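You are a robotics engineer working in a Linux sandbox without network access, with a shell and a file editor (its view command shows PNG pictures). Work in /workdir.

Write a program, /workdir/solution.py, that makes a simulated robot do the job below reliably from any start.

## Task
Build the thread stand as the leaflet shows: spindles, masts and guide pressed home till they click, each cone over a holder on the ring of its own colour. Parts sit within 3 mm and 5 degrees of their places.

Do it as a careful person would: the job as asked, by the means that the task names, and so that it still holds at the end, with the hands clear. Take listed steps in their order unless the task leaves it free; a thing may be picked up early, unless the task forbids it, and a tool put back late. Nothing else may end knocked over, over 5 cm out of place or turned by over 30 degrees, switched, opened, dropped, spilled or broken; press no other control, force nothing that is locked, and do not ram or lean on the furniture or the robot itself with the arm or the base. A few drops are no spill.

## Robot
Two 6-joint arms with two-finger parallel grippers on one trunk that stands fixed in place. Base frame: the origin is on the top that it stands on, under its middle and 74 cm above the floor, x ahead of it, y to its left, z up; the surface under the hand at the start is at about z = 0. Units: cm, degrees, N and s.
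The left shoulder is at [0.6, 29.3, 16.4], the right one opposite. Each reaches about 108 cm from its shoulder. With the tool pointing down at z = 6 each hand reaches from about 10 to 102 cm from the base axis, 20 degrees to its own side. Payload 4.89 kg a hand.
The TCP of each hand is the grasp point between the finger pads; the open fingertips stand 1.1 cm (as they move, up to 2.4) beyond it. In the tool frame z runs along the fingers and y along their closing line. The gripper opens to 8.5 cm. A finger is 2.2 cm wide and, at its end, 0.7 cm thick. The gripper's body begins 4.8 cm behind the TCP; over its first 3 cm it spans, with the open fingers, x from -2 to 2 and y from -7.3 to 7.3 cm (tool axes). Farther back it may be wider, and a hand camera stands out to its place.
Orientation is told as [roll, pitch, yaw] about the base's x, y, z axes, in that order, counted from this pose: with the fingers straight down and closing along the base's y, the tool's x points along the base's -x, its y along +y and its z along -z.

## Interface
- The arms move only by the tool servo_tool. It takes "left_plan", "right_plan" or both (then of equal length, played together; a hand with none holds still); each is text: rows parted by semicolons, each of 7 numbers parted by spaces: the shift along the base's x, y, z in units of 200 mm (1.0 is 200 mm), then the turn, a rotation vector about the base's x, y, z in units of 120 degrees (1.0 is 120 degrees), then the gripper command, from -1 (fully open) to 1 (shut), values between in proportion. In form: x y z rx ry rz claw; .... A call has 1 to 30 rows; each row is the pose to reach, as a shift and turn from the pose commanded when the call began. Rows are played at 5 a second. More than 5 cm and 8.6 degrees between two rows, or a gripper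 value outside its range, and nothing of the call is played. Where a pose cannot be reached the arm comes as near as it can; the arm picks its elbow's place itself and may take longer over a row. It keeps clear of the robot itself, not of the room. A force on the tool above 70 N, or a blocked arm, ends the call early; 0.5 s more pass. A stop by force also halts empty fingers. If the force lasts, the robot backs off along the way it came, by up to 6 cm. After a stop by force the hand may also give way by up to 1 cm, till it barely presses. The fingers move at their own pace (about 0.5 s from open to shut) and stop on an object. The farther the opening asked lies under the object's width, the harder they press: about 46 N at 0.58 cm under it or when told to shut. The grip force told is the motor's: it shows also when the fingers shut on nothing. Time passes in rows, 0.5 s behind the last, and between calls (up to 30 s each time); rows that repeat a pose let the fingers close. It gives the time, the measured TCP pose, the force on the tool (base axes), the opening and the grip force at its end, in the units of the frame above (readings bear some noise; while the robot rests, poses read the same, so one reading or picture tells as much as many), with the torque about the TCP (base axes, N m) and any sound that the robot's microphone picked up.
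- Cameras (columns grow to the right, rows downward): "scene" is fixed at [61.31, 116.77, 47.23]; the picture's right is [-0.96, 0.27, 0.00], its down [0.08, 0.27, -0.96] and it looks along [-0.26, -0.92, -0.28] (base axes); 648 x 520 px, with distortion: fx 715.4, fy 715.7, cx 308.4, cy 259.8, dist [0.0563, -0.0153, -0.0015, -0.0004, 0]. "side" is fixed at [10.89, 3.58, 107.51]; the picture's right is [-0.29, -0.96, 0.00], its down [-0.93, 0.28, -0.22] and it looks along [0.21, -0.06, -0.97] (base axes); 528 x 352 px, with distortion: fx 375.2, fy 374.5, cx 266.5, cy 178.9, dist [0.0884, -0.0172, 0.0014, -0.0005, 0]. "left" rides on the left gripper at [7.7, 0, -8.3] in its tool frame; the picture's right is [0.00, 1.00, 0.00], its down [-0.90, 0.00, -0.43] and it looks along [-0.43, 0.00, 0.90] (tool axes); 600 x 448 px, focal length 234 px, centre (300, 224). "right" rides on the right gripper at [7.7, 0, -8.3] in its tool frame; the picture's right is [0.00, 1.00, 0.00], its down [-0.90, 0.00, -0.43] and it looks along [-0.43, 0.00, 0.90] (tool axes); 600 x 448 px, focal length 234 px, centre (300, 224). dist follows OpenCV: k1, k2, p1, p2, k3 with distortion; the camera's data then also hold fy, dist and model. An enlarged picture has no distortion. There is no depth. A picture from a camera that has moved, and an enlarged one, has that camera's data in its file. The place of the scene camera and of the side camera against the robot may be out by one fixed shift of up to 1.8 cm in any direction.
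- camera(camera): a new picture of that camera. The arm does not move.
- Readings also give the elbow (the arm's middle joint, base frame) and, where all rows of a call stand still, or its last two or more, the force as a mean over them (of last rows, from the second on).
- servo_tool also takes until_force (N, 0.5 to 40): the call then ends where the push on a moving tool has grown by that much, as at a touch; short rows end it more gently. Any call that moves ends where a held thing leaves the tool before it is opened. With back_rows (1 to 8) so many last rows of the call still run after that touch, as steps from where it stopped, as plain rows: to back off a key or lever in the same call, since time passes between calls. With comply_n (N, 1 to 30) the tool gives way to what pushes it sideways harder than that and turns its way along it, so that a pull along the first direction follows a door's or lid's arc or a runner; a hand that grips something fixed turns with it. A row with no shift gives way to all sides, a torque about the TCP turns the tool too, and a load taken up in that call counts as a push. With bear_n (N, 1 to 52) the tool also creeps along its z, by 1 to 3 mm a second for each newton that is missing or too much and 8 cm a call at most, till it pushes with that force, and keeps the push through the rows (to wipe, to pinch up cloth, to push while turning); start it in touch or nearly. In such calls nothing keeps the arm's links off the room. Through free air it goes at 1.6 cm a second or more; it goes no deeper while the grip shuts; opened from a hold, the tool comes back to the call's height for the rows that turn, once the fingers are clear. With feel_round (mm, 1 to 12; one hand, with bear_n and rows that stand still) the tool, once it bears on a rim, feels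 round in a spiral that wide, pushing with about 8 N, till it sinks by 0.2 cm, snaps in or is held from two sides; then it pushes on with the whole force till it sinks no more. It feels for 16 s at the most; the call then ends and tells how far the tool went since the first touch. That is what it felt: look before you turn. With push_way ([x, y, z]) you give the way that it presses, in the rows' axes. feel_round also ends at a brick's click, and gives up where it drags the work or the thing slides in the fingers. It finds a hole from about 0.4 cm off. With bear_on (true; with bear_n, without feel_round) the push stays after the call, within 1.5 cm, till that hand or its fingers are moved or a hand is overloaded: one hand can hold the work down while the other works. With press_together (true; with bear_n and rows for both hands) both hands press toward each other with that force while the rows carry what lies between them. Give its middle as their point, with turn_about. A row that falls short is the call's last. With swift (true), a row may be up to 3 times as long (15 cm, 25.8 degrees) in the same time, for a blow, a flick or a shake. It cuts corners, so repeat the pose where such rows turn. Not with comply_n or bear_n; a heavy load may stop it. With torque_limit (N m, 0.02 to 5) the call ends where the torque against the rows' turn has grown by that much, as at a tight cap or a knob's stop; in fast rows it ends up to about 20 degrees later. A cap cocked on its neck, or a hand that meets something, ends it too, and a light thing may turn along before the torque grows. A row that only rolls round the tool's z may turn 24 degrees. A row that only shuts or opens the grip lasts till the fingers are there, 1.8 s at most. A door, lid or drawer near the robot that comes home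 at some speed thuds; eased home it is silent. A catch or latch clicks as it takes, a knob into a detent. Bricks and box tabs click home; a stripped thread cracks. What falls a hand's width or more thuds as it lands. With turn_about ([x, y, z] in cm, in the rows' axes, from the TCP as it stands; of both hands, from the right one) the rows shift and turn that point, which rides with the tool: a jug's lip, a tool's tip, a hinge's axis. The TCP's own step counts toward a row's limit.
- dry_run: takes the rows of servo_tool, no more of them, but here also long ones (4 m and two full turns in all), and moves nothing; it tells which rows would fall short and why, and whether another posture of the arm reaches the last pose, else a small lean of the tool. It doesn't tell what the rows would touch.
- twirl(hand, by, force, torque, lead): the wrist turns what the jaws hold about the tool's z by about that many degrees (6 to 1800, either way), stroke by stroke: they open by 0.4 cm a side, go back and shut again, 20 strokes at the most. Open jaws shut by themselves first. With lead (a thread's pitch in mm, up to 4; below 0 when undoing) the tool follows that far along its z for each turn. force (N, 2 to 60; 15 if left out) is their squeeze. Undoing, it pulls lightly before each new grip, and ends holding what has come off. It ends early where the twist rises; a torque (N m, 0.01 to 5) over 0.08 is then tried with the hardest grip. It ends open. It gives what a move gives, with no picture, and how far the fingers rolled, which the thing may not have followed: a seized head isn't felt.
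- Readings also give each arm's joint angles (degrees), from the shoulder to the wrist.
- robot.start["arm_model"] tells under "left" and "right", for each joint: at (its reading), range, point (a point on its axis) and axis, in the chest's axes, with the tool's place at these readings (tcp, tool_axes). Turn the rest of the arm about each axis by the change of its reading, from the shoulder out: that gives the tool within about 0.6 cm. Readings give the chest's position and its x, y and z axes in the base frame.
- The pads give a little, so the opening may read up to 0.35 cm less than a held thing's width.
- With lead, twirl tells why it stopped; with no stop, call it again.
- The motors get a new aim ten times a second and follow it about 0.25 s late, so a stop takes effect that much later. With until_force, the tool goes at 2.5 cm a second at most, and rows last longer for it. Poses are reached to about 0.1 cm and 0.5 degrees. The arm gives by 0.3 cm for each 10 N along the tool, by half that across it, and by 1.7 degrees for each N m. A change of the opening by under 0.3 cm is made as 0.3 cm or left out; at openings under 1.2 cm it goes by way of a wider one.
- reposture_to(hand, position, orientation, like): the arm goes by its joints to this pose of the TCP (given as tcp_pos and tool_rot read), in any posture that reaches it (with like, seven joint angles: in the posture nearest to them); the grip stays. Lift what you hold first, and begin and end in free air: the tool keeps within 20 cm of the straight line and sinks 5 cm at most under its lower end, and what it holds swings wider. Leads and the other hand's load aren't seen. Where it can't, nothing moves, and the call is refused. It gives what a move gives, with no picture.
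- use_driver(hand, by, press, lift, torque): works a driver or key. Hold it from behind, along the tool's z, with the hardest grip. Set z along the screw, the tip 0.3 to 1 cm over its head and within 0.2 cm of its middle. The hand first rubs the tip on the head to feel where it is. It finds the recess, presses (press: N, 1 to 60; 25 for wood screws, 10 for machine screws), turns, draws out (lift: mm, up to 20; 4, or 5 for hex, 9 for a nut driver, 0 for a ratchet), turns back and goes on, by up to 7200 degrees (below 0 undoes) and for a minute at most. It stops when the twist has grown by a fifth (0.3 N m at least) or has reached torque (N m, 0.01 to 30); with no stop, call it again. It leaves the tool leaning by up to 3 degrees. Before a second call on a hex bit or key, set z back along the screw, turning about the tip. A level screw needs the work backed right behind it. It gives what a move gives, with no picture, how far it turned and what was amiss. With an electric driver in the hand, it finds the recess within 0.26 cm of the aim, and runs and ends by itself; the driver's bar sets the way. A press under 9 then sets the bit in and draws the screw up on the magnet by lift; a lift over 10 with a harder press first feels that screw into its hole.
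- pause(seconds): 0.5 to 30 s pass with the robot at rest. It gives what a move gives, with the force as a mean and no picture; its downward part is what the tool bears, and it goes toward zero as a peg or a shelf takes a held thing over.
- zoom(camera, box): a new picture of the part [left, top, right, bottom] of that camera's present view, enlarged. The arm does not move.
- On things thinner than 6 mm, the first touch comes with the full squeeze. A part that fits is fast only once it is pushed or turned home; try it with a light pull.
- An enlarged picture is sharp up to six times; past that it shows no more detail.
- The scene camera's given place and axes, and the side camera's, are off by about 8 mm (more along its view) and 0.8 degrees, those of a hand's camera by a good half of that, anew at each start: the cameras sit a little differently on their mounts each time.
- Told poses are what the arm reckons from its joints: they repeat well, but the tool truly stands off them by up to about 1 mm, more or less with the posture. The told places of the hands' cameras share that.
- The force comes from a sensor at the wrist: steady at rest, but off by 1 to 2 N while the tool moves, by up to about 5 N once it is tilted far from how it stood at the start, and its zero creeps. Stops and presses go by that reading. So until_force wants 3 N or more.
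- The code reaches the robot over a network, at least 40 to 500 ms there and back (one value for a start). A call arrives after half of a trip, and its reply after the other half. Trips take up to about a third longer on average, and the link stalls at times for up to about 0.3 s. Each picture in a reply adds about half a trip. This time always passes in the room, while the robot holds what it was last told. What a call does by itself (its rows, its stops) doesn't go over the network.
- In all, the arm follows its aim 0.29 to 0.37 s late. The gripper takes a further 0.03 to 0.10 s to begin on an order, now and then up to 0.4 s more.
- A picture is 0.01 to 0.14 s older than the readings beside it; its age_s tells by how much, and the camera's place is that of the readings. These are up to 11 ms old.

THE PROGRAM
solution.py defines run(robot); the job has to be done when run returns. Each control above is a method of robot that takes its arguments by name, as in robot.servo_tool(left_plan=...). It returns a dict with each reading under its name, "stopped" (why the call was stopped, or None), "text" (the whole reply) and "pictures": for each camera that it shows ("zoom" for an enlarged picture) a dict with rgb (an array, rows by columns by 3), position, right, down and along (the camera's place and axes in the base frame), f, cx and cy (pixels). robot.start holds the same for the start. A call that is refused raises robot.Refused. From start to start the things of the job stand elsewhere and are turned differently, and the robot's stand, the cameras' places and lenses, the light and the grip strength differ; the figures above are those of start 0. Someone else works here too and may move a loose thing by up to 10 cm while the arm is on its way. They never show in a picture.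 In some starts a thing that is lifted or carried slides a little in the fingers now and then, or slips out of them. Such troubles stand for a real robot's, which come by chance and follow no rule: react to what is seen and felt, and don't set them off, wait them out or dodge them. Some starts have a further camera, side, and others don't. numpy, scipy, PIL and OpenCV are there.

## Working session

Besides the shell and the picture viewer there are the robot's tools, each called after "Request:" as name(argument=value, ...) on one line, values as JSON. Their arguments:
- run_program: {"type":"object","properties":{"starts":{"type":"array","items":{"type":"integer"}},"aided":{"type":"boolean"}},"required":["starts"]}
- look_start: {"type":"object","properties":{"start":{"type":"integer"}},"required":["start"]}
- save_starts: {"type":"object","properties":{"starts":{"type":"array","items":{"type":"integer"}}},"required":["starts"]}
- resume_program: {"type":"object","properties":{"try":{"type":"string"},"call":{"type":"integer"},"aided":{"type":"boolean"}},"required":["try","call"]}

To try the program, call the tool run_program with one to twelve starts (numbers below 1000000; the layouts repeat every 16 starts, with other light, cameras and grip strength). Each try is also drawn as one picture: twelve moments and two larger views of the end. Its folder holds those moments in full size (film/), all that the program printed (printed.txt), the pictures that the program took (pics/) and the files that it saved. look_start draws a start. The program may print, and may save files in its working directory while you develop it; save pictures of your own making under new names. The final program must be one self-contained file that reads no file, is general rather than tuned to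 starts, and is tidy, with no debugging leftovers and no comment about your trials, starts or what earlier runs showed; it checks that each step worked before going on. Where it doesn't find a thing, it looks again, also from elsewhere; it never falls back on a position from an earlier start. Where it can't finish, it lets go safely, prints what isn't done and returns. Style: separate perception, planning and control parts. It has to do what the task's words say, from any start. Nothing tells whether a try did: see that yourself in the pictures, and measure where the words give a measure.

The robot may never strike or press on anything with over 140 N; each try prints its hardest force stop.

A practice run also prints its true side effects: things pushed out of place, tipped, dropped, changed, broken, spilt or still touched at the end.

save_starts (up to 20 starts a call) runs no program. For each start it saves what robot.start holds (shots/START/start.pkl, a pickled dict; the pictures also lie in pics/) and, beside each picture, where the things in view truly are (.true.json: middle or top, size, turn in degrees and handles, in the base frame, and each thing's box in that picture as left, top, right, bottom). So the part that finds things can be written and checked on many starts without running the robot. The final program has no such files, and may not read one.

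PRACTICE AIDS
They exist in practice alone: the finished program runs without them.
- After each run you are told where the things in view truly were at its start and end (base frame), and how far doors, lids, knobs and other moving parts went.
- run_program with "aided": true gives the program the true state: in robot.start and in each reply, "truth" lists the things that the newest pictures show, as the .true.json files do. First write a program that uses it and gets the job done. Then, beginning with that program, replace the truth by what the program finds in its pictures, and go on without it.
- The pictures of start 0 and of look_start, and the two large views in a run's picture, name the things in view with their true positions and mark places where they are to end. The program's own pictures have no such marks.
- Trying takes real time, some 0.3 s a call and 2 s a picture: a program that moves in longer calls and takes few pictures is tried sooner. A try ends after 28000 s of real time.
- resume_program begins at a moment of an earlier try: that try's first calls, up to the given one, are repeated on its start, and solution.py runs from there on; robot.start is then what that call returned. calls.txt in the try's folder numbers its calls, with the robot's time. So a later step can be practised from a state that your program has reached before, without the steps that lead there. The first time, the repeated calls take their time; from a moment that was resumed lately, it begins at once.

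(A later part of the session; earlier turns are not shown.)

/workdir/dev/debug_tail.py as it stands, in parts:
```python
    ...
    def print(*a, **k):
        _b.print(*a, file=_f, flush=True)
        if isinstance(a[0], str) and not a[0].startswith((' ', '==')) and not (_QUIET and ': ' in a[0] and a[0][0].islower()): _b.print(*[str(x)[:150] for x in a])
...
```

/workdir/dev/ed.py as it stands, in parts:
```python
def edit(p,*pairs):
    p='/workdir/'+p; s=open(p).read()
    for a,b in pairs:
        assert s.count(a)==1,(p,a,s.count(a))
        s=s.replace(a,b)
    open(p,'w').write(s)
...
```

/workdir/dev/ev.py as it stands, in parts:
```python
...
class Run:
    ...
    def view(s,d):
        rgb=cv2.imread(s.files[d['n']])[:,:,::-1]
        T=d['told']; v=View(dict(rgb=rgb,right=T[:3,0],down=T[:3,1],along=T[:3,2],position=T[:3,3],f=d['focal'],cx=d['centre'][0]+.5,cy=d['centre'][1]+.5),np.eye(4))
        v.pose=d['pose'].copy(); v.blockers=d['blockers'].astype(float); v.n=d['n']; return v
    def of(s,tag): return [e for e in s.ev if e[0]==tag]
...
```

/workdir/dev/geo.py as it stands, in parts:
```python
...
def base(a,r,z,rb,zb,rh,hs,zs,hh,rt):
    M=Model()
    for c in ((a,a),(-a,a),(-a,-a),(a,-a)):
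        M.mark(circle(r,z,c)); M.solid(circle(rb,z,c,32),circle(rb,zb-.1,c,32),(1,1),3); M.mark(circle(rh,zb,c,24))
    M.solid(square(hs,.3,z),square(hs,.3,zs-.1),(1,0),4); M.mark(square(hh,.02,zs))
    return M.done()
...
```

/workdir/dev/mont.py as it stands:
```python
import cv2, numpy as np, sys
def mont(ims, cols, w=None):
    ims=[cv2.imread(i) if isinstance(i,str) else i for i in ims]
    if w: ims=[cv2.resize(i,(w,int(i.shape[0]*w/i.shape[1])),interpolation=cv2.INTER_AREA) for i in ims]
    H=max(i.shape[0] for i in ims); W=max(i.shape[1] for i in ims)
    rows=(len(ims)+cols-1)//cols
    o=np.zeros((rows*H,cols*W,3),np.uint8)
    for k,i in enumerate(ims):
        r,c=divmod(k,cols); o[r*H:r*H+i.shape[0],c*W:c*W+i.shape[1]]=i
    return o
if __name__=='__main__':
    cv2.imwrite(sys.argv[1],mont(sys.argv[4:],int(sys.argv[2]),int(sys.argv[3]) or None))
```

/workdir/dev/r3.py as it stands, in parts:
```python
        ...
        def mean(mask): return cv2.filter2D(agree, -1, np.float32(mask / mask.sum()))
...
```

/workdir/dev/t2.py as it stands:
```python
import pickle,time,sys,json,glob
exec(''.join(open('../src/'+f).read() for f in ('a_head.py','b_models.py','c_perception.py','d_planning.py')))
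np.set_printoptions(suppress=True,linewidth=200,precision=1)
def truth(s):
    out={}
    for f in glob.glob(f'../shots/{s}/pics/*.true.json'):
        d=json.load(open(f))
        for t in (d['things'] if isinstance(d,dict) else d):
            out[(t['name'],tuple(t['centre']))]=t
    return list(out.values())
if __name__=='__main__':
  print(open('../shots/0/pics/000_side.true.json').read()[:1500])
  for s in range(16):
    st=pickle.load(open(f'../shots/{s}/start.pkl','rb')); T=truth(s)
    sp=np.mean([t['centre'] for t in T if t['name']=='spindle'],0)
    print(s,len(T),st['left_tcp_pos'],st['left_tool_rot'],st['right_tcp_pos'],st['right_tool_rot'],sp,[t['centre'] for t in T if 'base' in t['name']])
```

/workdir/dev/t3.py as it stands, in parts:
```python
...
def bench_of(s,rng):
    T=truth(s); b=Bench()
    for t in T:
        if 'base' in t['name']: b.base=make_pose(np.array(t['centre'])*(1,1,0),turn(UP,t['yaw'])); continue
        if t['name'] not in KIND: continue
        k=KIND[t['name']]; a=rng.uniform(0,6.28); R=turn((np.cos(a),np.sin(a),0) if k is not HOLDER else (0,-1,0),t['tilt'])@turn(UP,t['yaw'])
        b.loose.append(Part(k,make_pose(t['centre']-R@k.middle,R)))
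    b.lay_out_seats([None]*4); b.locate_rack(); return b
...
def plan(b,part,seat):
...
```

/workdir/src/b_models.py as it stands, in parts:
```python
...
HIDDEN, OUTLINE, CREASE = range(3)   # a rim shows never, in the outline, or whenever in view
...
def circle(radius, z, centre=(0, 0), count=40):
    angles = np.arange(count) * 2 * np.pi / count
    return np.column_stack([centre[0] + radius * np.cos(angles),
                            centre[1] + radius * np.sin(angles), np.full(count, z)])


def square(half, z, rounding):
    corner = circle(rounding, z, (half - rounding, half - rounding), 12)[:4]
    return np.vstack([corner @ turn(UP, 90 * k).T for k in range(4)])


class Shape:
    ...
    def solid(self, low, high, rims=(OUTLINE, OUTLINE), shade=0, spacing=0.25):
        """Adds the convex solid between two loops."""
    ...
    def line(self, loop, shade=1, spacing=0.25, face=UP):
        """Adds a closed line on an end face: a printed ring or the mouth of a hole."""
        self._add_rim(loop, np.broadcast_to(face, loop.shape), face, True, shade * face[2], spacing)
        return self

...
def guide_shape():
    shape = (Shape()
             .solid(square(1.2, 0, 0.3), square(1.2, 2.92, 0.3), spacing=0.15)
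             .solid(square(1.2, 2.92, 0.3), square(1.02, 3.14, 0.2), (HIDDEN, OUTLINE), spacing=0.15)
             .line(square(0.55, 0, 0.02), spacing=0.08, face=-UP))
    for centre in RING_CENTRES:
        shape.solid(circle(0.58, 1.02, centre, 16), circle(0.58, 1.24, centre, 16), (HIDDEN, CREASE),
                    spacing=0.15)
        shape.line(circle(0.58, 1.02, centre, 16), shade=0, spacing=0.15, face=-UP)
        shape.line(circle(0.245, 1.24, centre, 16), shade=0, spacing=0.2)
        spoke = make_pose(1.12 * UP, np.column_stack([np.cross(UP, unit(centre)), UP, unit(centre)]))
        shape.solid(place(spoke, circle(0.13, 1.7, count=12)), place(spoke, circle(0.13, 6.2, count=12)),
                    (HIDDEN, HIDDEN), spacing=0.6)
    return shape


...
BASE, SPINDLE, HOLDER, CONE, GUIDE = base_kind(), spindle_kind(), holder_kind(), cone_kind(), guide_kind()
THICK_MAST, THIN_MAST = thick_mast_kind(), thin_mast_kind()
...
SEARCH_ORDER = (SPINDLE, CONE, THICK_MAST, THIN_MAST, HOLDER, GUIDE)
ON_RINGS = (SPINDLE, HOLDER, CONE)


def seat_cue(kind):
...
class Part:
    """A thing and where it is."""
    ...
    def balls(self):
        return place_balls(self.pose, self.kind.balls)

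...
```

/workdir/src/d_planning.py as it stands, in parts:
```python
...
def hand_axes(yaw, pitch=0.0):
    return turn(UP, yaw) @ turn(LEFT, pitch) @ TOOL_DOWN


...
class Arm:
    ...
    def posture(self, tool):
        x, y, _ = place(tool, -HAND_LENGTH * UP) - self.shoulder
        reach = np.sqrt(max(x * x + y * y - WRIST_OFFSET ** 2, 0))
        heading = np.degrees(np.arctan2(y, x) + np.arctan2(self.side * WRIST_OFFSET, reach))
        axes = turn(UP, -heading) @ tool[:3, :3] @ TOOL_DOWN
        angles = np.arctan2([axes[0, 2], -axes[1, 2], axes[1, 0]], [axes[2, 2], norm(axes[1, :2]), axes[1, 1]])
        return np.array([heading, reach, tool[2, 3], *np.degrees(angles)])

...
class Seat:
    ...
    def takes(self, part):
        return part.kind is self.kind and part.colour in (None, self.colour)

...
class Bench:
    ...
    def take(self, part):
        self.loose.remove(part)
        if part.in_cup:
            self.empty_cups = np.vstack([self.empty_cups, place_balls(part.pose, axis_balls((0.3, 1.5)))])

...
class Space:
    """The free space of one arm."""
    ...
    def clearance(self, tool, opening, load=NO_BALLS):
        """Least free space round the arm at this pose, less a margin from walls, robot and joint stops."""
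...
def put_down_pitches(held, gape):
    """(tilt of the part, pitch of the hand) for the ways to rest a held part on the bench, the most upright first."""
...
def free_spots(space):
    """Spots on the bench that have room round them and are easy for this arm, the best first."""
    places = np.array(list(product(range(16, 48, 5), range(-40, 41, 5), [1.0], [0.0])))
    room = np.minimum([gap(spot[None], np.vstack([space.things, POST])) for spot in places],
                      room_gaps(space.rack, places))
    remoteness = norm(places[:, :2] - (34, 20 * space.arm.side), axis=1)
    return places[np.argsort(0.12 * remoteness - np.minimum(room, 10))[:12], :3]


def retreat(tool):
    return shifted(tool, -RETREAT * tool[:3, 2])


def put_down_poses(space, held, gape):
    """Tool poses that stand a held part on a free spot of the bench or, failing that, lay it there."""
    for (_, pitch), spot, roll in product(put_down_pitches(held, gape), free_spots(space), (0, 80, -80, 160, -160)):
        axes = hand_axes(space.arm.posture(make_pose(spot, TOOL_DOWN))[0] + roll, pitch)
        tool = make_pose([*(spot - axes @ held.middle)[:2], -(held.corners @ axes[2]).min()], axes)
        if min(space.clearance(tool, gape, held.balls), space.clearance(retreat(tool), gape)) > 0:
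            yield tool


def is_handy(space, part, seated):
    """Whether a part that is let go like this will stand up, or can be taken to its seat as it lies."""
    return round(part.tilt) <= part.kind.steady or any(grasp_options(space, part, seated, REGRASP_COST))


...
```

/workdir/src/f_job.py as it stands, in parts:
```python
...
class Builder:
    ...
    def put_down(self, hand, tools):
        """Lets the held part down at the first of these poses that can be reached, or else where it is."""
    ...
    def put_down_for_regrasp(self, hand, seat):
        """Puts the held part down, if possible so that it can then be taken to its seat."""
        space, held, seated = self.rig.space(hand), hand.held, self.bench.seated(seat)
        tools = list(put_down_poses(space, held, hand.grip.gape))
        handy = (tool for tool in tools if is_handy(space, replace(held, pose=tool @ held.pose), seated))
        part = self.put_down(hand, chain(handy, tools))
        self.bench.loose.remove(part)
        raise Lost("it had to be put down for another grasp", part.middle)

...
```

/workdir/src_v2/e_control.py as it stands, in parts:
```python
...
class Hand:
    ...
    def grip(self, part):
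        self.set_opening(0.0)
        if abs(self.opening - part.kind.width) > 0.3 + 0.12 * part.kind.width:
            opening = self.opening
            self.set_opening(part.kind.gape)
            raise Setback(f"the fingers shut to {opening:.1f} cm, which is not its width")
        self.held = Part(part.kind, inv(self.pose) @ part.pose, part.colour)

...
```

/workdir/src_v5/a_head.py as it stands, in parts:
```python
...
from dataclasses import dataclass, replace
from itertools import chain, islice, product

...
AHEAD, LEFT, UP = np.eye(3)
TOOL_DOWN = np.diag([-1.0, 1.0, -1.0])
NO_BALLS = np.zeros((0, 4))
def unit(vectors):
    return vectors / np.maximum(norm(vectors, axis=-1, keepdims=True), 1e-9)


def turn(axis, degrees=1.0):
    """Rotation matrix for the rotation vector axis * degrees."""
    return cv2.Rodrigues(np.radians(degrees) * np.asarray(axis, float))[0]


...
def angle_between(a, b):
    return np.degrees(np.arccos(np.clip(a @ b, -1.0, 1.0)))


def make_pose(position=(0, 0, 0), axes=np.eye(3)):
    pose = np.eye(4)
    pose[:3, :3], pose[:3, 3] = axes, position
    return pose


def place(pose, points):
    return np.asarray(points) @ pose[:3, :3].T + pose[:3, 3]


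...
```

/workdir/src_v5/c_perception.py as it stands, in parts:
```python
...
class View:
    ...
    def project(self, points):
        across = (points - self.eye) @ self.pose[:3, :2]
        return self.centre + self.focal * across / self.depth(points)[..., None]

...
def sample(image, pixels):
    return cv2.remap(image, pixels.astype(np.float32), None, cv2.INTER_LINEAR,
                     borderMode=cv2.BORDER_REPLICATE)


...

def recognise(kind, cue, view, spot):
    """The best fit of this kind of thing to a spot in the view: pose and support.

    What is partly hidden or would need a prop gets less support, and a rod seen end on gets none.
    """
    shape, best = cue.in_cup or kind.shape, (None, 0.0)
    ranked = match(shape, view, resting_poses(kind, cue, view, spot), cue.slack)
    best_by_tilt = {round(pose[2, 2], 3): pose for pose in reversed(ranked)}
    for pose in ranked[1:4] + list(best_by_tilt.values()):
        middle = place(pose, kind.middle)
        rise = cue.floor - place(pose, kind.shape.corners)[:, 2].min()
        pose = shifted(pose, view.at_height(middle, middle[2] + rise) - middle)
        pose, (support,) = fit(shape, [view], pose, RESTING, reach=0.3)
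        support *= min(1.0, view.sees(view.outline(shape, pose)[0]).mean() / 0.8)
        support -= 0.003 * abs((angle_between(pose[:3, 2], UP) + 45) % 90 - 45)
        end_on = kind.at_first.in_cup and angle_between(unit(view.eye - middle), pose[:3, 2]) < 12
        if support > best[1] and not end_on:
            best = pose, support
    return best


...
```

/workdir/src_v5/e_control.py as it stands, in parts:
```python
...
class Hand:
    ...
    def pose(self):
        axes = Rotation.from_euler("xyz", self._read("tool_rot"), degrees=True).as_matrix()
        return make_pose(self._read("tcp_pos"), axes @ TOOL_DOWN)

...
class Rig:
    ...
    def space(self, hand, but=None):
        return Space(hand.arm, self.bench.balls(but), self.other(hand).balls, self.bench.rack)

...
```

View /tmp/v1.png

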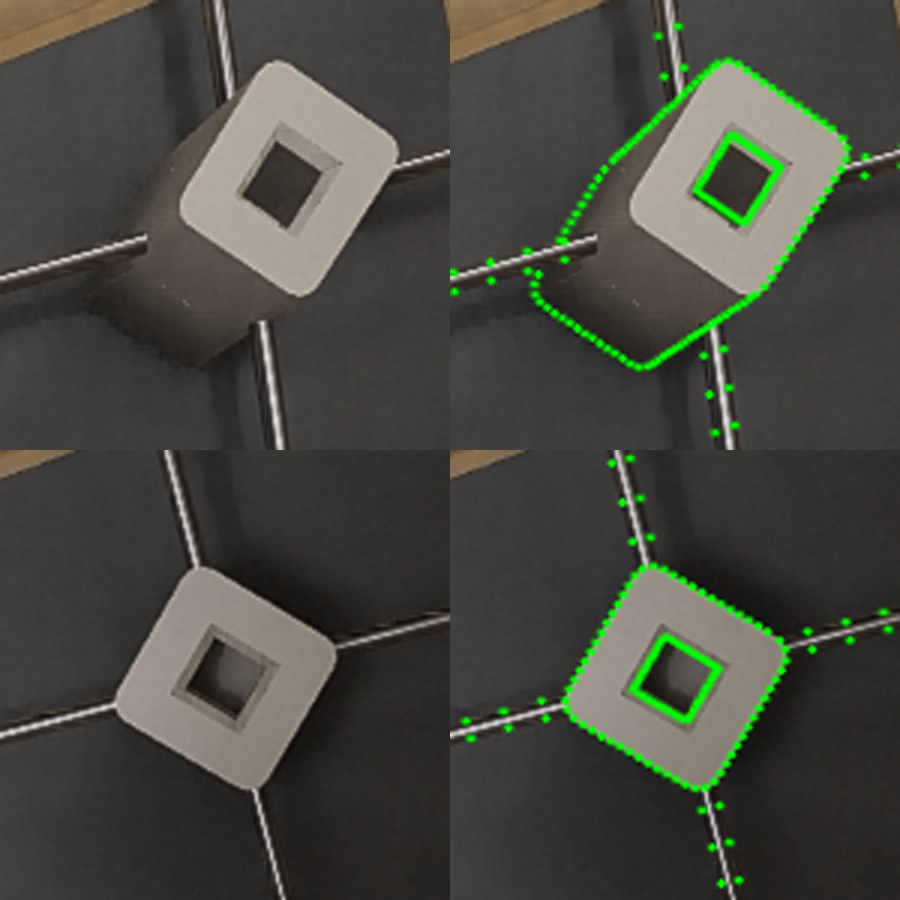

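```bash
cd /workdir/dev; cat > v7.py <<'E'
from ev import *
def ratio(view,pose):
    middle, rim = (sample(view.rgb, view.project(place(pose, circle(radius, GUIDE.length)))[None]).mean() for radius in (0.25, 0.8))
    return middle/rim
out=[]
for d in sorted(glob.glob('/workdir/runs/01[2-5]_start*')):
    n,st=d.split('/')[-1].split('_start')
    try: r=Run(int(n),st)
    except Exception as e: continue
    for e in r.of('rec'):
        if e[1]=='guide' and e[5][1]>.47 and e[5][0][2,2]>0:
            t=[t for t in e[6] or [] if 'guide' in t['name']]
            out.append((round(ratio(r.view(e[3]),e[5][0]),2),n,st,e[3]['n'],round(e[5][1],2),t[0]['tilt'] if t else None))
out.sort(); print(len(out)); 
for o in out[:10]+out[-3:]: print(o)
E
python3 v7.py
```

```text
60
(np.float64(0.39), '015', '54', 1163, np.float64(0.84), 180)
(np.float64(0.62), '015', '55', 1096, np.float64(0.87), 180)
(np.float64(0.73), '013', '34', 614, np.float64(0.54), 180)
(np.float64(0.85), '013', '32', 865, np.float64(0.65), 0)
(np.float64(0.98), '013', '29', 706, np.float64(0.79), None)
(np.float64(0.99), '012', '23', 68, np.float64(0.78), 0)
(np.float64(0.99), '013', '26', 739, np.float64(0.51), 180)
(np.float64(0.99), '014', '37', 63, np.float64(0.78), 0)
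(np.float64(0.99), '015', '53', 65, np.float64(0.76), 0)
(np.float64(0.99), '015', '55', 1240, np.float64(0.82), 0)
(np.float64(1.22), '012', '16', 70, np.float64(0.57), 0)
(np.float64(1.23), '015', '48', 63, np.float64(0.56), 0)
(np.float64(1.24), '013', '32', 70, np.float64(0.54), 0)
```

```bash
cd /workdir && python3 - <<'E'
import sys; sys.path.insert(0,'/workdir/dev')
from ed import *
edit('src/b_models.py',
(".solid(square(1.2, 0, 0.3), square(1.2, 2.92, 0.3), spacing=0.15)",".solid(square(1.2, 0, 0.3), square(1.2, 2.92, 0.3), (CREASE, OUTLINE), spacing=0.15)"),
(".line(square(0.55, 0, 0.02), spacing=0.08, face=-UP))",".line(square(0.43, 0, 0.02), spacing=0.08, face=-UP))"))
edit('src/c_perception.py',
('''def recognise(kind, cue, view, spot):
    """The best fit of this kind of thing to a spot in the view: pose and support.

    What is partly hidden or would need a prop gets less support, and a rod seen end on gets none.
''','''def is_misleading(kind, view, pose):
    """Whether a fit proves nothing: that of a rod seen end on, or of an upright guide with a hole on top."""
    if kind is GUIDE:
        middle, rim = (sample(view.rgb, view.project(place(pose, circle(radius, kind.length)))[None]).mean()
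                       for radius in (0.25, 0.8))
        return pose[2, 2] > 0 and middle < 0.8 * rim
    return kind in RODS and angle_between(unit(view.eye - place(pose, kind.middle)), pose[:3, 2]) < 12


def recognise(kind, cue, view, spot):
    """The best fit of this kind of thing to a spot in the view: pose and support.

    What is partly hidden or would need a prop gets less support.
'''),
("""        end_on = kind.at_first.in_cup and angle_between(unit(view.eye - middle), pose[:3, 2]) < 12
        if support > best[1] and not end_on:
""","""        if support > best[1] and not is_misleading(kind, view, pose):
"""))
edit('src/b_models.py',("ON_RINGS = (SPINDLE, HOLDER, CONE)\n","ON_RINGS = (SPINDLE, HOLDER, CONE)\nRODS = (SPINDLE, THICK_MAST, THIN_MAST)\n"))
E
source dev/show.sh; grep -n "DROP\|==\|FAILED\|RECOVERED\|^[a-z]" runs/015_start50/log.txt | cut -c1-200 | tail -32;  grep -n "DROP\|==\|FAILED\|RECOVERED\|^[a-z]" runs/015_start55/log.txt | cut -c1-200 | head -20
```

```text
190:cone holder on the blue ring: it has slipped from the fingers
206:  RECOVERED cone holder
207:== cone holder on the green ring  (#409 t=534 real=821)
213:  #428 DROP cone holder from [21.91  4.4  16.38] base [26.68 -0.4 ] -> [('cone holder', [21.8, 4.4, 4.4], 0)]
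214:cone holder on the green ring: it has slipped from the fingers
218:  RECOVERED cone holder
219:== cone holder on the red ring  (#436 t=578 real=872)
232:== cone holder on the yellow ring  (#461 t=612 real=932)
245:== thick mast  (#491 t=657 real=998)
256:== cone on the blue ring  (#517 t=699 real=1061)
264:  #535 DROP cone from [34.11  7.18 21.75] base [26.75 -0.31] -> [('thread cone', [40.2, 1.0, 2.3], 96)]
265:cone on the blue ring: it has slipped from the fingers
278:cone on the blue ring: it had to be put down for another grasp
296:  RECOVERED cone
297:== cone on the green ring  (#602 t=827 real=1240)
312:== cone on the red ring  (#628 t=866 real=1297)
326:== cone on the yellow ring  (#654 t=903 real=1350)
334:  #670 DROP cone from [34.54 38.55 21.73] base [26.74 -0.39] -> [('thread cone', [31.4, 42.3, 5.9], 0)]
335:cone on the yellow ring: it has slipped from the fingers
352:  RECOVERED cone
353:== thin mast  (#707 t=984 real=1465)
359:  #725 DROP thin mast from [26.7  -0.42 27.17] base [26.7  -0.39] -> [('thin mast', [26.6, -0.2, 19.6], 7)]
360:thin mast: it has slipped from the fingers
404:thin mast: the fingers shut to 0.0 cm, which is not its width
410:thin mast: the fingers shut to 0.0 cm, which is not its width
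419:thin mast: it had to be put down for another grasp
462:thin mast: it does not go onto its seat
473:thin mast: it does not go onto its seat
481:thin mast: it does not go onto its seat
488:  RECOVERED thin mast
489:== flipping
491:== guide  (#931 t=1338 real=2211)
32:== spindle on the blue ring  (#69 t=69 real=123)
39:  #85 DROP spindle from [28.76 -8.84 19.87] base [25.39  1.1 ] -> [('spindle', [30.4, -13.5, 4.9], 0)]
40:spindle on the blue ring: it has slipped from the fingers
102:  RECOVERED spindle
103:== spindle on the green ring  (#171 t=178 real=336)
109:  #187 DROP spindle from [20.47 -3.61 12.9 ] base [25.43  1.09] -> [('spindle', [20.4, -3.5, 5.6], 0)]
110:spindle on the green ring: it has slipped from the fingers
123:  RECOVERED spindle
124:== spindle on the red ring  (#217 t=240 real=421)
131:  #231 DROP spindle from [ 32.38 -17.39  19.9 ] base [25.4   1.09] -> [('spindle', [34.0, -15.8, 1.2], 90)]
132:spindle on the red ring: it has slipped from the fingers
154:  RECOVERED spindle
155:== spindle on the yellow ring  (#272 t=313 real=540)
160:spindle on the yellow ring: the fingers shut to 0.0 cm, which is not its width
166:spindle on the yellow ring: the fingers shut to 0.0 cm, which is not its width
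172:spindle on the yellow ring: the fingers shut to 0.0 cm, which is not its width
181:spindle on the yellow ring: it had to be put down for another grasp
193:== cone holder on the blue ring  (#371 t=472 real=745)
206:== cone holder on the green ring  (#401 t=514 real=807)
213:  #415 DROP cone holder from [23.08 -9.67 17.21] base [25.41  1.03] -> [('cone holder', [25.6, -10.8, 2.4], 97)]
```

```bash
cd /workdir && sed -n 359,489p runs/015_start50/log.txt | grep -v "locate_stand\|sup 0.[0-3]" | cut -c1-220; echo; sed -n '39,102p;155,192p' runs/015_start55/log.txt | grep -v "locate_stand\|sup 0.[0-3]" | cut -c1-220
```

```text
  #725 DROP thin mast from [26.7  -0.42 27.17] base [26.7  -0.39] -> [('thin mast', [26.6, -0.2, 19.6], 7)]
thin mast: it has slipped from the fingers
    #727 right {}  [26.7, -0.42, 27.16] F [0.7, -0.5, -0.2] op 8.47 {'heard': 'thud'}
  #742 recognise thin mast/2 at [29.6  -8.63 11.75] sup 0.40 
  #743 recognise thin mast/2 at [32.14  0.81 11.75] sup 0.40 
  #756 recognise thin mast/2 at [ 58.31 -44.29  10.85] sup 0.50 [ 59.86 -43.54   6.34] tilt 1.6 ERR [ 36.96 -52.44   4.64] true tilt 100 dyaw 37.4
  #767 triangulate thin mast sup [0.51 0.14] [ 59.9  -43.53   6.26] tilt 1.6 ERR [ 37.   -52.43   4.56] true tilt 100 dyaw 38.0
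  #772 recognise thin mast/1 at [22.26  8.29  0.94] sup 0.75 [22.92  8.89  1.75] tilt 100.4 ERR [ 0.02 -0.01  0.05] true tilt 100 dyaw 38.5
  #775 recognise thin mast/1 at [22.92  8.89  1.75] sup 0.57 [23.06  9.07  1.67] tilt 91.0 ERR [ 0.16  0.17 -0.03] true tilt 100 dyaw 43.7
  #775 triangulate thin mast sup [0.81 0.7 ] [22.92  8.88  1.73] tilt 100.6 ERR [ 0.02 -0.02  0.03] true tilt 100 dyaw 37.4
  #782 confirm thin mast sup [0.52] moved [ 0.12  0.21 -0.03  3.32 -1.84  2.09] [22.97  8.97  1.71] tilt 100.4 ERR [0.07 0.07 0.01] true tilt 100 dyaw -43.1 cpu 0.2
    #784 left {'until_force': 6} stop [20.18, 10.12, 3.82] F [-0.7, 1.3, 1.1] op 2.83 
  #786 confirm thin mast sup [0.58 0.58] moved [-0.05 -0.03 -0.01 -1.4   1.1  -0.49] [22.93  8.96  1.73] tilt 100.2 ERR [0.03 0.06 0.03] true tilt 100 dyaw 41.8 cpu 0.5
  #786 grip left (7.8, 1.2, 'ASKEW') posture [-51.83  29.87   3.9   -9.58  11.53   5.84] in hand [-0.46  0.2   2.72] [ 0.97 -0.25 -0.05]
thin mast: the fingers shut to 0.0 cm, which is not its width
    #789 left {'until_force': 25}  [20.16, 10.1, 6.91] F [-0.9, 1.4, 1.1] op 2.81 
  #795 confirm thin mast sup [0.75] moved [ 1.58  2.06 -0.85 -0.68  5.51  8.53] [24.04 10.23  1.35] tilt 95.6 ERR [ 0.04 -0.07 -0.05] true tilt 96 dyaw 20.8 cpu 0.2
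    #797 left {'until_force': 6} stop [20.33, 12.17, 3.57] F [-0.1, 1.9, 3.4] op 3.07 
  #799 confirm thin mast sup [0.73 0.84] moved [ 0.01  0.02  0.05  0.08 -0.54  0.07] [24.06 10.24  1.35] tilt 96.1 ERR [-0.04  0.04 -0.05] true tilt 96 dyaw 21.6 cpu 0.1
  #799 grip left (9.4, 1.5, 'ASKEW') posture [-35.3   23.23   3.7  -13.61  -6.37 156.14] in hand [ 0.1  -0.16  2.84] [-0.78  0.61 -0.1 ]
thin mast: the fingers shut to 0.0 cm, which is not its width
    #802 left {'until_force': 25}  [20.26, 12.17, 6.77] F [-0.6, 0.3, 2.1] op 3.07 
  #809 confirm thin mast sup [0.85] moved [ 0.9   0.08  0.34 12.69 -6.66  6.05] [24.83  9.89  1.48] tilt 98.0 ERR [ 0.23 -0.01  0.08] true tilt 98 dyaw -9.6 cpu 0.2
    #811 left {'until_force': 6} stop [21.57, 11.12, 2.46] F [1.8, -1.7, 1.9] op 2.81 
  #813 confirm thin mast sup [0.75 0.54] moved [-0.13 -0.15 -0.21  1.91  0.25 -0.64] [24.72  9.83  1.36] tilt 97.2 ERR [ 0.12 -0.07 -0.04] true tilt 98 dyaw 2.2 cpu 0.4
  #813 grip left (7.8, 1.2, 'ASKEW') posture [ -26.04   42.86    2.55   41.72  -18.07 -161.02] in hand [1.97 0.68 0.07] [-0.58 -0.31  0.75]
    #815 left {'until_force': 25}  [21.54, 11.15, 5.12] F [2.1, -1.7, 0.1] op 1.63 
    #816 left {'until_force': 4} stop [21.6, 11.1, 2.49] F [2.3, -1.4, 2.0] op 1.63 
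    #818 left {'until_force': 10}  [24.84, 11.2, 5.98] F [-5.3, 3.2, -0.8] op 2.71 
thin mast: it had to be put down for another grasp
  #861 recognise thin mast/1 at [24.87 10.78  0.94] sup 0.75 [24.87 10.95  0.77] tilt 90.4 ERR [0.07 0.05 0.07] true tilt 89 dyaw -8.1
  #864 recognise thin mast/1 at [24.87 10.95  0.77] sup 0.46 [24.88 10.93  0.76] tilt 88.5 ERR [0.08 0.03 0.06] true tilt 89 dyaw -43.8
  #864 triangulate thin mast sup [0.71 0.54] [24.87 10.9   0.69] tilt 89.1 ERR [ 0.07  0.   -0.01] true tilt 89 dyaw 41.6
  #869 confirm thin mast sup [0.74] moved [ 0.16  0.04  0.52 -0.37 -7.17  0.17] [25.07 10.92  0.48] tilt 96.3 ERR [ 0.27  0.02 -0.22] true tilt 89 dyaw 7.9 cpu 0.2
    #871 left {'until_force': 6} stop [19.41, 11.12, 2.48] F [-2.7, 3.6, 4.1] op 2.35 
  #873 confirm thin mast sup [0.79 0.81] moved [ 0.09 -0.01 -0.76  0.5   0.88 -0.11] [25.15 10.93 -0.19] tilt 95.4 ERR [ 0.35  0.03 -0.89] true tilt 89 dyaw 13.8 cpu 0.1
  #873 grip left (9.4, 0.8, '') posture [ -70.56   27.49    2.61  -19.39   40.65 -119.1 ] in hand [-0.57 -0.02  3.82] [-0.78 -0.01 -0.63]
    #875 left {'until_force': 25}  [19.39, 11.13, 5.09] F [-2.3, 3.3, 2.0] op 1.61 
  #882 measure_held thin mast sup [0.44 0.66] moved [0.08 0.85 0.59 2.29 0.4  1.47] [26.74  0.22 23.27] tilt 2.6 ERR [ 0.04 -0.38  0.37] true tilt 6 dyaw 1.8 cpu 0.5
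    #885 left {'until_force': 5} stop [26.81, 2.57, 24.75] F [-2.1, 0.3, 5.8] op 1.61 
thin mast: it does not go onto its seat
    #886 left {'until_force': 25}  [26.82, 2.58, 27.7] F [-1.7, 0.1, 5.0] op 1.61 
  #892 measure_held thin mast sup [0.14 0.6 ] moved [ 0.03 -0.09  0.02  0.22 -0.34 -0.26] [26.85 -0.47 22.62] tilt 0.3 ERR [0.35 0.03 0.42] true tilt 9 dyaw 1.6 cpu 0.4
    #895 left {'until_force': 5} stop [23.99, -0.34, 24.77] F [-2.9, 4.6, 3.2] op 1.61 
    #896 left {'bear_n': 10, 'feel_round': 5, 'push_way': [0, 0, -1]}  [23.85, -0.9, 24.56] F [-2.5, 4.3, 10.7] op 1.61 {'the left tool went since the first touch': '[-0.07, -0.55, -0.2]'}
    #897 left {'until_force': 10} stop [23.82, -0.92, 24.54] F [-3.9, 3.6, 4.0] op 1.61 
    #898 left {'bear_n': 10, 'feel_round': 5, 'push_way': [0, 0, -1]}  [23.91, -1.36, 24.34] F [-3.8, 6.0, 10.6] op 1.63 {'the left tool went since the first touch': '[0.1, -0.46, -0.22]'}
    #899 left {'until_force': 10} stop [23.9, -1.32, 24.34] F [-3.2, 4.5, 4.6] op 1.61 
    #900 left {'bear_n': 10, 'feel_round': 5, 'push_way': [0, 0, -1]}  [23.68, -1.45, 23.69] F [-5.7, 7.6, 11.1] op 1.63 {'the left tool went since the first touch': '[-0.22, -0.1, -0.64]'}
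    #901 left {'until_force': 12} stop [23.73, -1.58, 23.63] F [-3.1, 4.4, 3.5] op 1.63 
thin mast: it does not go onto its seat
    #903 left {'until_force': 25}  [23.73, -1.48, 26.6] F [-2.2, 4.5, 2.2] op 1.63 
  #908 measure_held thin mast sup [0.26 0.74] moved [-0.21  0.75  0.23  4.19 -2.41  0.08] [26.36 -0.02 22.89] tilt 4.7 ERR [ 0.26 -0.02 -0.11] true tilt 7 dyaw 3.0 cpu 0.4
    #911 left {'until_force': 5} stop [24.55, -0.32, 24.03] F [-3.1, 4.1, 3.4] op 1.63 
    #913 left {'until_force': 10} stop [24.56, -0.2, 23.0] F [-3.3, 4.8, 2.4] op 1.61 
    #915 left {'until_force': 10} stop [24.58, -0.21, 22.79] F [-1.0, 4.5, 0.8] op 1.61 
    #917 left {'until_force': 12} stop [24.66, -0.22, 22.49] F [-2.4, 5.0, 2.7] op 1.61 
thin mast: it does not go onto its seat
    #919 left {'until_force': 25}  [24.56, -0.21, 25.51] F [-2.8, 3.9, 2.9] op 1.61 
  #924 measure_held thin mast sup [0.8  0.59] moved [ 0.12 -0.06  0.12 -0.43 -3.04 -1.95] [26.61 -0.49 22.79] tilt 2.9 ERR [ 0.01  0.01 -0.01] true tilt 3 dyaw -0.0 cpu 0.4
    #927 left {'until_force': 5} stop [25.01, -0.32, 22.04] F [-2.5, 3.5, 4.0] op 1.61 
    #928 left {'until_force': 12} stop [24.98, -0.33, 22.03] F [-1.6, 3.5, 3.9] op 1.61 
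    #929 left {'until_force': 22} stop [25.03, -0.34, 21.85] F [-2.2, 4.5, 1.3] op 1.61 {'heard': 'snap'}
  RECOVERED thin mast
== flipping

  #85 DROP spindle from [28.76 -8.84 19.87] base [25.39  1.1 ] -> [('spindle', [30.4, -13.5, 4.9], 0)]
spindle on the blue ring: it has slipped from the fingers
  #139 recognise spindle/0 at [ 29.6 -14.8   2. ] sup 0.55 [ 30.14 -13.6    4.96] tilt 6.5 ERR [-0.26 -0.1   0.06] true tilt 0
  #151 triangulate spindle sup [0.75 0.45] [ 30.39 -13.51   4.89] tilt 0.8 ERR [-0.01 -0.01 -0.01] true tilt 0
  #155 confirm spindle sup [0.67] moved [ 0.3   0.08  0.09  0.83 -2.46 -0.01] [ 30.51 -13.49   4.97] tilt 1.8 ERR [0.11 0.01 0.07] true tilt 0 cpu 0.2
    #157 right {'until_force': 6}  [30.53, -13.48, 8.08] F [-0.1, 0.1, 0.2] op 2.76 
  #158 confirm spindle sup [0.69 0.63] moved [-0.02  0.01 -0.08 -0.11  0.41  0.03] [ 30.52 -13.47   4.9 ] tilt 1.4 ERR [ 0.12  0.03 -0.  ] true tilt 0 cpu 0.5
  #158 grip right (4.8, 2.0, '') posture [28.29 35.15  8.08  0.08  0.21 -6.39] in hand [0.01 0.01 2.48] [ 0.03  0.   -1.  ]
    #160 right {'until_force': 25}  [30.56, -13.52, 10.59] F [-0.2, 0.2, -1.2] op 0.8 
  #166 measure_held spindle sup [0.72 0.63] moved [-0.08 -0.01 -0.02  0.1   0.28  0.41] [20.8   6.08  9.74] tilt 0.1 ERR [-0.   -0.02 -0.06] true tilt 0 cpu 0.4
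    #169 right {'until_force': 5} stop [20.87, 6.08, 8.68] F [0.6, -1.6, -2.5] op 0.8 {'heard': 'snap'}
  RECOVERED spindle
== spindle on the yellow ring  (#272 t=313 real=540)
  #281 confirm spindle sup [0.78] moved [-0.02 -0.01  0.25 -3.92  0.94  0.08] [ 34.05 -15.86   1.04] tilt 91.0 ERR [ 0.05 -0.06 -0.16] true tilt 90 cpu 0.0
    #283 left {'until_force': 6} stop [35.1, -12.83, 3.48] F [-0.8, 1.6, 1.3] op 2.16 
  #285 confirm spindle sup [0.78 0.75] moved [ 0.02 -0.01  0.12 -0.52  0.02  0.19] [ 34.06 -15.86   1.12] tilt 91.5 ERR [ 0.06 -0.06 -0.08] true tilt 90 cpu 0.1
  #285 grip left (6.2, 1.4, 'ASKEW') posture [-60.74  62.23   3.57   0.48  29.7  -89.56] in hand [-1.92  0.8   1.78] [ 0.66 -0.64  0.41]
spindle on the yellow ring: the fingers shut to 0.0 cm, which is not its width
    #288 left {'until_force': 25}  [35.09, -12.79, 6.56] F [-0.2, 1.6, -0.2] op 2.2 
  #297 confirm spindle sup [0.79] moved [ -2.42  -0.08  -0.81   3.31  -3.52 -11.37] [ 32.36 -16.31   0.64] tilt 87.0 ERR [ 0.56  0.19 -0.56] true tilt 90 cpu 0.3
    #299 right {'until_force': 6} stop [34.06, -13.44, 3.44] F [-0.3, 0.4, 0.8] op 2.2 
  #301 confirm spindle sup [0.69 0.53] moved [-0.5  -0.15  0.67 -1.64  1.83 -1.3 ] [ 31.94 -16.5    1.14] tilt 89.3 ERR [ 0.14 -0.   -0.06] true tilt 90 cpu 0.5
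  #301 grip right (6.2, 1.3, 'ASKEW') posture [ 24.26  25.35   3.52 -29.69   2.7    4.72] in hand [ 2.46 -0.69  1.3 ] [-0.78  0.45  0.43]
spindle on the yellow ring: the fingers shut to 0.0 cm, which is not its width
    #304 right {'until_force': 25}  [34.05, -13.44, 6.56] F [-0.8, 0.2, -0.5] op 2.08 
  #310 confirm spindle sup [0.65] moved [-1.55  0.62  0.12 -0.26  0.84  0.17] [ 30.38 -15.88   1.22] tilt 90.0 ERR [ 0.08 -0.08  0.02] true tilt 90 cpu 0.3
    #312 right {'until_force': 6} stop [28.8, -18.27, 3.46] F [-0.3, 0.4, 1.6] op 2.4 
  #314 confirm spindle sup [0.66 0.67] moved [-0.09  0.06 -0.03  0.62  0.68 -0.8 ] [ 30.35 -15.85   1.19] tilt 89.9 ERR [ 0.05 -0.05 -0.01] true tilt 90 cpu 0.5
  #314 grip right (0.0, 1.5, 'ASKEW') posture [  12.86   23.26    3.57  -10.29   11.11 -118.66] in hand [-1.69 -0.62  1.99] [0.91 0.32 0.26]
spindle on the yellow ring: the fingers shut to 0.0 cm, which is not its width
    #317 right {'until_force': 25}  [28.8, -18.34, 6.56] F [-0.4, 0.3, -0.5] op 2.28 
  #323 confirm spindle sup [0.6] moved [ 1.44 -0.64 -0.84  6.34 -4.14  7.67] [ 31.3  -16.25   0.9 ] tilt 82.3 ERR [-0.   -0.05 -0.3 ] true tilt 90 cpu 0.2
    #325 right {'until_force': 6} stop [31.03, -17.04, 3.47] F [0.1, 0.5, 1.4] op 2.28 
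  #327 confirm spindle sup [0.57 0.51] moved [-0.06 -0.1   0.67 -4.91  1.69 -0.48] [ 31.27 -16.33   1.2 ] tilt 87.5 ERR [-0.03 -0.13  0.  ] true tilt 90 cpu 0.4
  #327 grip right (1.6, 1.5, 'ASKEW') posture [28.16 39.11  3.58 12.71 -7.58 46.08] in hand [1.03 0.25 2.85] [-0.94 -0.19 -0.3 ]
    #329 right {'until_force': 25}  [30.96, -17.04, 6.1] F [0.5, 0.2, -0.8] op 0.76 
    #333 right {'until_force': 4} stop [40.91, -10.65, 3.71] F [0.7, 0.7, 0.8] op 0.76 
    #335 right {'until_force': 10}  [40.44, -9.2, 8.5] F [0.9, -0.2, -0.5] op 2.32 
spindle on the yellow ring: it had to be put down for another grasp
  #343 recognise spindle/1 at [40.82 -9.77  0.77] sup 0.75 [ 40.73 -10.02   1.25] tilt 89.4 ERR [ 0.03 -0.02  0.05] true tilt 90
  #346 recognise spindle/1 at [ 40.73 -10.02   1.25] sup 0.62 [40.69 -9.94  0.94] tilt 86.8 ERR [-0.01  0.06 -0.26] true tilt 90
  #346 triangulate spindle sup [0.67 0.61] [ 40.71 -10.03   1.12] tilt 88.1 ERR [ 0.01 -0.03 -0.08] true tilt 90
  #353 confirm spindle sup [0.83] moved [ 0.03 -0.06  0.18 -1.5  -2.72  0.14] [ 40.73 -10.09   1.15] tilt 90.3 ERR [ 0.03 -0.09 -0.05] true tilt 90 cpu 0.0
    #355 left {'until_force': 6}  [40.03, -7.38, 2.9] F [-1.5, 0.8, 3.3] op 2.76 
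  #357 confirm spindle sup [0.83 0.79] moved [-0.01  0.05  0.02  0.26 -0.53 -0.01] [ 40.72 -10.03   1.18] tilt 90.1 ERR [ 0.02 -0.03 -0.02] true tilt 90 cpu 0.1
  #357 grip left (4.8, 2.0, '') posture [-33.96  45.58   2.98 -26.83 -20.69 -35.54] in hand [-0.72 -0.05  2.64] [ 0.84  0.   -0.55]
    #359 left {'until_force': 25}  [40.01, -7.36, 5.48] F [-1.7, 0.7, 2.5] op 0.8 
  #366 measure_held spindle sup [0.53 0.68] moved [ 0.04  0.08  0.03  0.12 -0.35 -1.04] [30.42  5.7   9.68] tilt 0.4 ERR [ 0.02  0.   -0.02] true tilt 0 cpu 0.4
    #369 left {'until_force': 5} stop [32.17, 5.54, 8.25] F [0.3, -3.3, -4.3] op 0.8 {'heard': 'snap'}
```

```bash
cd /workdir/dev && cat t8.py | head -40; (timeout 550 python3 t3.py > /tmp/t3.txt 2>&1 &) ; timeout 500 python3 t8.py 2>&1 | tail -20; sleep 20; tail -20 /tmp/t3.txt | cut -c1-200
```

```text
from t6 import *
for seed in range(12):
    rng=np.random.default_rng(seed); b=bench_of(seed,rng)
    for seat in b.seats:
        part=next(p for p in b.loose if seat.takes(p)); b.take(part); seat.filled=True
    seat.filled=False; p=part.middle+rng.normal(0,4,3)*(1,1,0)+(4,0,0); R=turn(UP,rng.uniform(0,360))@turn(LEFT,180)
    part=Part(GUIDE,make_pose(p-R@GUIDE.middle,R)); b.loose.append(part); t0=time.time(); c,t,a,r,g=plan(b,part,seat)
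    print(seed,p,c,r,g,t is not None and a.posture(t),time.time()-t0)
    if t is not None:
        sp=Space(a,b.balls(part),NO_BALLS,b.rack); h=replace(part,pose=inv(t)@part.pose)
        print('   ',Counter(round(angle_between((x@h.pose)[:3,2],UP)) for x in put_down_poses(sp,h,g.gape)))
2 [11.9 26.5  1.6] 153.52575486341198 0 Grip(height=1.4, width=2.4, play=2.0, askew=False) [-66.3  23.1   4.2  17.8  30.6 122.2] 0.23138642311096191
    Counter({90: 17, 75: 12})
3 [23.5 39.7  2.4] 154.82151973591573 0 Grip(height=1.4, width=2.4, play=2.0, askew=False) [ 12.3  28.7   5.   30.8  17.5 153.2] 0.2524604797363281
    Counter({90: 15, 75: 12})
4 [24.7 18.3  1.6] 146.45772203934928 0 Grip(height=1.4, width=2.4, play=2.0, askew=False) [ 59.5  47.4   4.2 -34.9   2.6   3.7] 0.4180469512939453
    Counter({90: 8})
5 [21.  34.8  2.4] 155.2156116041274 0 Grip(height=1.4, width=2.4, play=2.0, askew=False) [ -0.3  27.7   5.   32.2  14.6 158.1] 0.20201778411865234
    Counter({90: 17, 75: 12})
6 [25.2 26.   2.2] 154.47206160002392 0 Grip(height=1.4, width=2.4, play=2.0, askew=False) [-24.8  36.5   4.8  31.4  16.3 155.4] 0.2005748748779297
    Counter({90: 19, 75: 14})
7 [25.4 25.2  2.4] 151.16682954623838 0 Grip(height=1.4, width=2.4, play=2.0, askew=False) [-42.5  24.8   5.   -2.5  34.9  85.7] 0.21828269958496094
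    Counter({90: 15, 75: 9})
8 [28.3 32.8  2.4] 152.71794596657674 0 Grip(height=1.4, width=2.4, play=2.0, askew=False) [ 53.1  69.5   5.  -10.7  33.5  71.2] 0.4639155864715576
    Counter({90: 7})
9 [24.7 31.1  2.4] 153.61726657716497 0 Grip(height=1.4, width=2.4, play=2.0, askew=False) [-23.1  30.8   5.   24.6  25.7 136.5] 0.19423294067382812
    Counter({90: 18, 75: 12})
10 [18.9 26.8  2.2] 154.83776511694492 0 Grip(height=1.4, width=2.4, play=2.0, askew=False) [-51.1  22.7   4.8   7.8  34.2 103.7] 0.17502307891845703
    Counter({90: 17, 75: 12})
11 [23.3 25.1  1.6] 154.05996123178573 0 Grip(height=1.4, width=2.4, play=2.0, askew=False) [-31.5  35.2   4.2  30.   18.9 150.7] 0.1890270709991455
    Counter({90: 19, 75: 14})
```

```bash
cd /workdir/dev && cat > t9.py <<'E'
from t6 import *
import t6
for seed in (4,8):
    rng=np.random.default_rng(seed); b=bench_of(seed,rng)
    for seat in b.seats:
        part=next(p for p in b.loose if seat.takes(p)); b.take(part); seat.filled=True
    seat.filled=False; p=part.middle+rng.normal(0,4,3)*(1,1,0)+(4,0,0); R=turn(UP,rng.uniform(0,360))@turn(LEFT,180)
    part=Part(GUIDE,make_pose(p-R@GUIDE.middle,R)); b.loose.append(part); t0=time.time(); c,t,a,r,g=plan(b,part,seat)
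    sp=Space(a,b.balls(part),NO_BALLS,b.rack); h=replace(part,pose=inv(t)@part.pose)
    print(a.side,b.base[:3,3],put_down_pitches(h,g.gape),free_spots(sp))
    pitch=put_down_pitches(h,g.gape)[0][1]
    for spot in free_spots(sp):
        o=[]
        for roll in range(-160,161,40):
            axes = hand_axes(sp.arm.posture(make_pose(spot, TOOL_DOWN))[0] + roll, pitch)
            tool = make_pose([*(spot - axes @ h.middle)[:2], -(h.corners @ axes[2]).min()], axes)
            o.append('%.0f/%.0f'%(sp.clearance(tool,g.gape,h.balls),sp.clearance(retreat(tool),g.gape)))
        print(spot,o)
E
python3 t9.py; tail -20 /tmp/t3.txt | cut -c1-200
```

```text
-1 [40.6 -1.3  0. ] [(75, np.float64(70.00000000000003)), (90, np.float64(55.00000000000003))] [[ 31. -20.   1.]
 [ 36. -25.   1.]
 [ 36. -20.   1.]
 [ 31. -25.   1.]
 [ 41. -20.   1.]
 [ 26. -20.   1.]
 [ 41. -25.   1.]
 [ 26. -25.   1.]
 [ 36. -30.   1.]
 [ 31. -30.   1.]
 [ 41. -30.   1.]
 [ 26. -30.   1.]]
[ 31. -20.   1.] ['-60/-69', '-16/-24', '1/-5', '0/-5', '-0/-6', '-6/-3', '-7/-0', '-17/-18', '-25/-10']
[ 36. -25.   1.] ['-56/-71', '-12/-20', '-3/-11', '-2/-7', '-6/-12', '-0/-2', '-7/-3', '-16/-19', '-22/-8']
[ 36. -20.   1.] ['-48/-54', '-5/-9', '1/-6', '-4/-9', '-5/-11', '-6/-2', '-9/-4', '-12/-21', '-15/-10']
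[ 31. -25.   1.] ['-69/-64', '-27/-37', '-2/-10', '1/-3', '-1/-7', '-5/-3', '-4/-4', '-20/-17', '-29/-11']
[ 41. -20.   1.] ['-49/-54', '1/-1', '1/-7', '-7/-13', '-9/-14', '-2/-4', '-11/-5', '-7/-20', '-7/-10']
[ 26. -20.   1.] ['-70/-67', '-29/-38', '1/-4', '1/-2', '-1/-1', '-4/-2', '-4/2', '-20/-29', '-29/-10']
[ 41. -25.   1.] ['-58/-58', '-0/-2', '-4/-11', '-6/-11', '-10/-15', '-3/-7', '-10/-4', '-10/-21', '-11/-11']
[ 26. -25.   1.] ['-73/-69', '-49/-37', '-3/-8', '1/1', '1/-3', '-4/-3', '-1/-1', '-20/-13', '-29/-16']
[ 36. -30.   1.] ['-63/-67', '-20/-27', '-6/-14', '-3/-9', '-6/-12', '-1/-5', '-6/-4', '-18/-18', '-27/-12']
[ 31. -30.   1.] ['-73/-62', '-43/-39', '-5/-12', '-3/-9', '-1/-8', '1/-1', '-5/-4', '-21/-15', '-31/-11']
[ 41. -30.   1.] ['-49/-57', '-5/-10', '-7/-15', '-4/-9', '-10/-15', '-5/-9', '-9/-3', '-13/-20', '-16/-10']
[ 26. -30.   1.] ['-73/-56', '-49/-39', '-14/-10', '-2/-8', '1/-3', '1/3', '-3/-2', '-18/-9', '-24/-21']
-1 [30.4 -0.6  0. ] [(75, np.float64(70.0)), (90, np.float64(55.0))] [[ 36. -20.   1.]
 [ 31. -20.   1.]
 [ 36. -25.   1.]
 [ 31. -25.   1.]
 [ 41. -20.   1.]
 [ 26. -20.   1.]
 [ 41. -25.   1.]
 [ 26. -25.   1.]
 [ 36. -30.   1.]
 [ 31. -30.   1.]
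 [ 41. -30.   1.]
 [ 26. -30.   1.]]
[ 36. -20.   1.] ['-48/-54', '-5/-9', '1/-6', '-4/-9', '-5/-11', '0/2', '-9/-3', '-12/-21', '-15/-10']
[ 31. -20.   1.] ['-60/-69', '-16/-24', '1/-5', '0/-5', '-0/-6', '-2/-3', '-7/-3', '-17/-18', '-25/-10']
[ 36. -25.   1.] ['-56/-71', '-12/-20', '-3/-11', '-2/-7', '-6/-12', '1/-2', '-7/-2', '-16/-19', '-22/-8']
[ 31. -25.   1.] ['-69/-64', '-27/-37', '-2/-10', '1/-3', '-1/-7', '1/1', '-7/-4', '-20/-17', '-29/-11']
[ 41. -20.   1.] ['-49/-54', '1/-1', '1/-7', '-7/-13', '-9/-14', '-1/-4', '-11/-5', '-7/-20', '-7/-10']
[ 26. -20.   1.] ['-70/-67', '-29/-38', '1/-4', '1/-2', '1/-1', '-5/-3', '-4/-2', '-20/-29', '-29/-10']
[ 41. -25.   1.] ['-58/-58', '-0/-2', '-4/-11', '-6/-11', '-10/-15', '-3/-7', '-10/-3', '-10/-21', '-11/-11']
[ 26. -25.   1.] ['-73/-69', '-49/-37', '-3/-8', '1/1', '1/-3', '-1/-2', '-4/-3', '-20/-13', '-29/-16']
[ 36. -30.   1.] ['-63/-67', '-20/-27', '-6/-14', '-3/-9', '-6/-12', '-1/-5', '-6/0', '-18/-18', '-27/-12']
[ 31. -30.   1.] ['-73/-62', '-43/-39', '-5/-12', '-3/-9', '-1/-8', '1/-1', '-5/-3', '-21/-15', '-31/-11']
[ 41. -30.   1.] ['-49/-57', '-5/-10', '-7/-15', '-4/-9', '-10/-15', '-5/-9', '-9/-2', '-13/-20', '-16/-10']
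[ 26. -30.   1.] ['-73/-56', '-49/-39', '-14/-10', '-2/-8', '1/-3', '1/3', '-3/-4', '-18/-9', '-24/-21']
```

```bash
cd /workdir && python3 - <<'E'
import sys; sys.path.insert(0,'/workdir/dev')
from ed import *
edit('src/d_planning.py',
("np.minimum(room, 10))[:12], :3]","np.minimum(room, 10))[:24], :3]"),
("""    for (_, pitch), spot, roll in product(put_down_pitches(held, gape), free_spots(space), (0, 80, -80, 160, -160)):
""","""    rolls = sorted(range(-160, 161, 40), key=abs)
    for (_, pitch), spot, roll in product(put_down_pitches(held, gape), free_spots(space), rolls):
"""),
("        if min(space.clearance(tool, gape, held.balls), space.clearance(retreat(tool), gape)) > 0:","        if space.clearance(tool, gape, held.balls) > 0 and space.clearance(retreat(tool), gape) > 0:"))
edit('src/f_job.py',
("""        tools = list(put_down_poses(space, held, hand.grip.gape))
        handy = (tool for tool in tools if is_handy(space, replace(held, pose=tool @ held.pose), seated))
        part = self.put_down(hand, chain(handy, tools))
""","""        tools, any_tools = tee(put_down_poses(space, held, hand.grip.gape))
        handy = (tool for tool in tools if is_handy(space, replace(held, pose=tool @ held.pose), seated))
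        part = self.put_down(hand, chain(handy, any_tools))
"""))
edit('src/a_head.py',("chain, islice, product","chain, islice, product, tee"))
E
cd dev; python3 t8.py | grep Counter; cat /tmp/t3.txt | cut -c1-200 | tail -20; pgrep -f t3.py
```

```text
    Counter({90: 78, 75: 53})
    Counter({90: 70, 75: 48})
    Counter({90: 72, 75: 50})
    Counter({90: 65, 75: 53})
    Counter({90: 47, 75: 18})
    Counter({90: 70, 75: 47})
    Counter({90: 78, 75: 53})
    Counter({90: 64, 75: 42})
    Counter({90: 42, 75: 16})
    Counter({90: 74, 75: 51})
    Counter({90: 71, 75: 50})
    Counter({90: 87, 75: 60})
7170
7173
```

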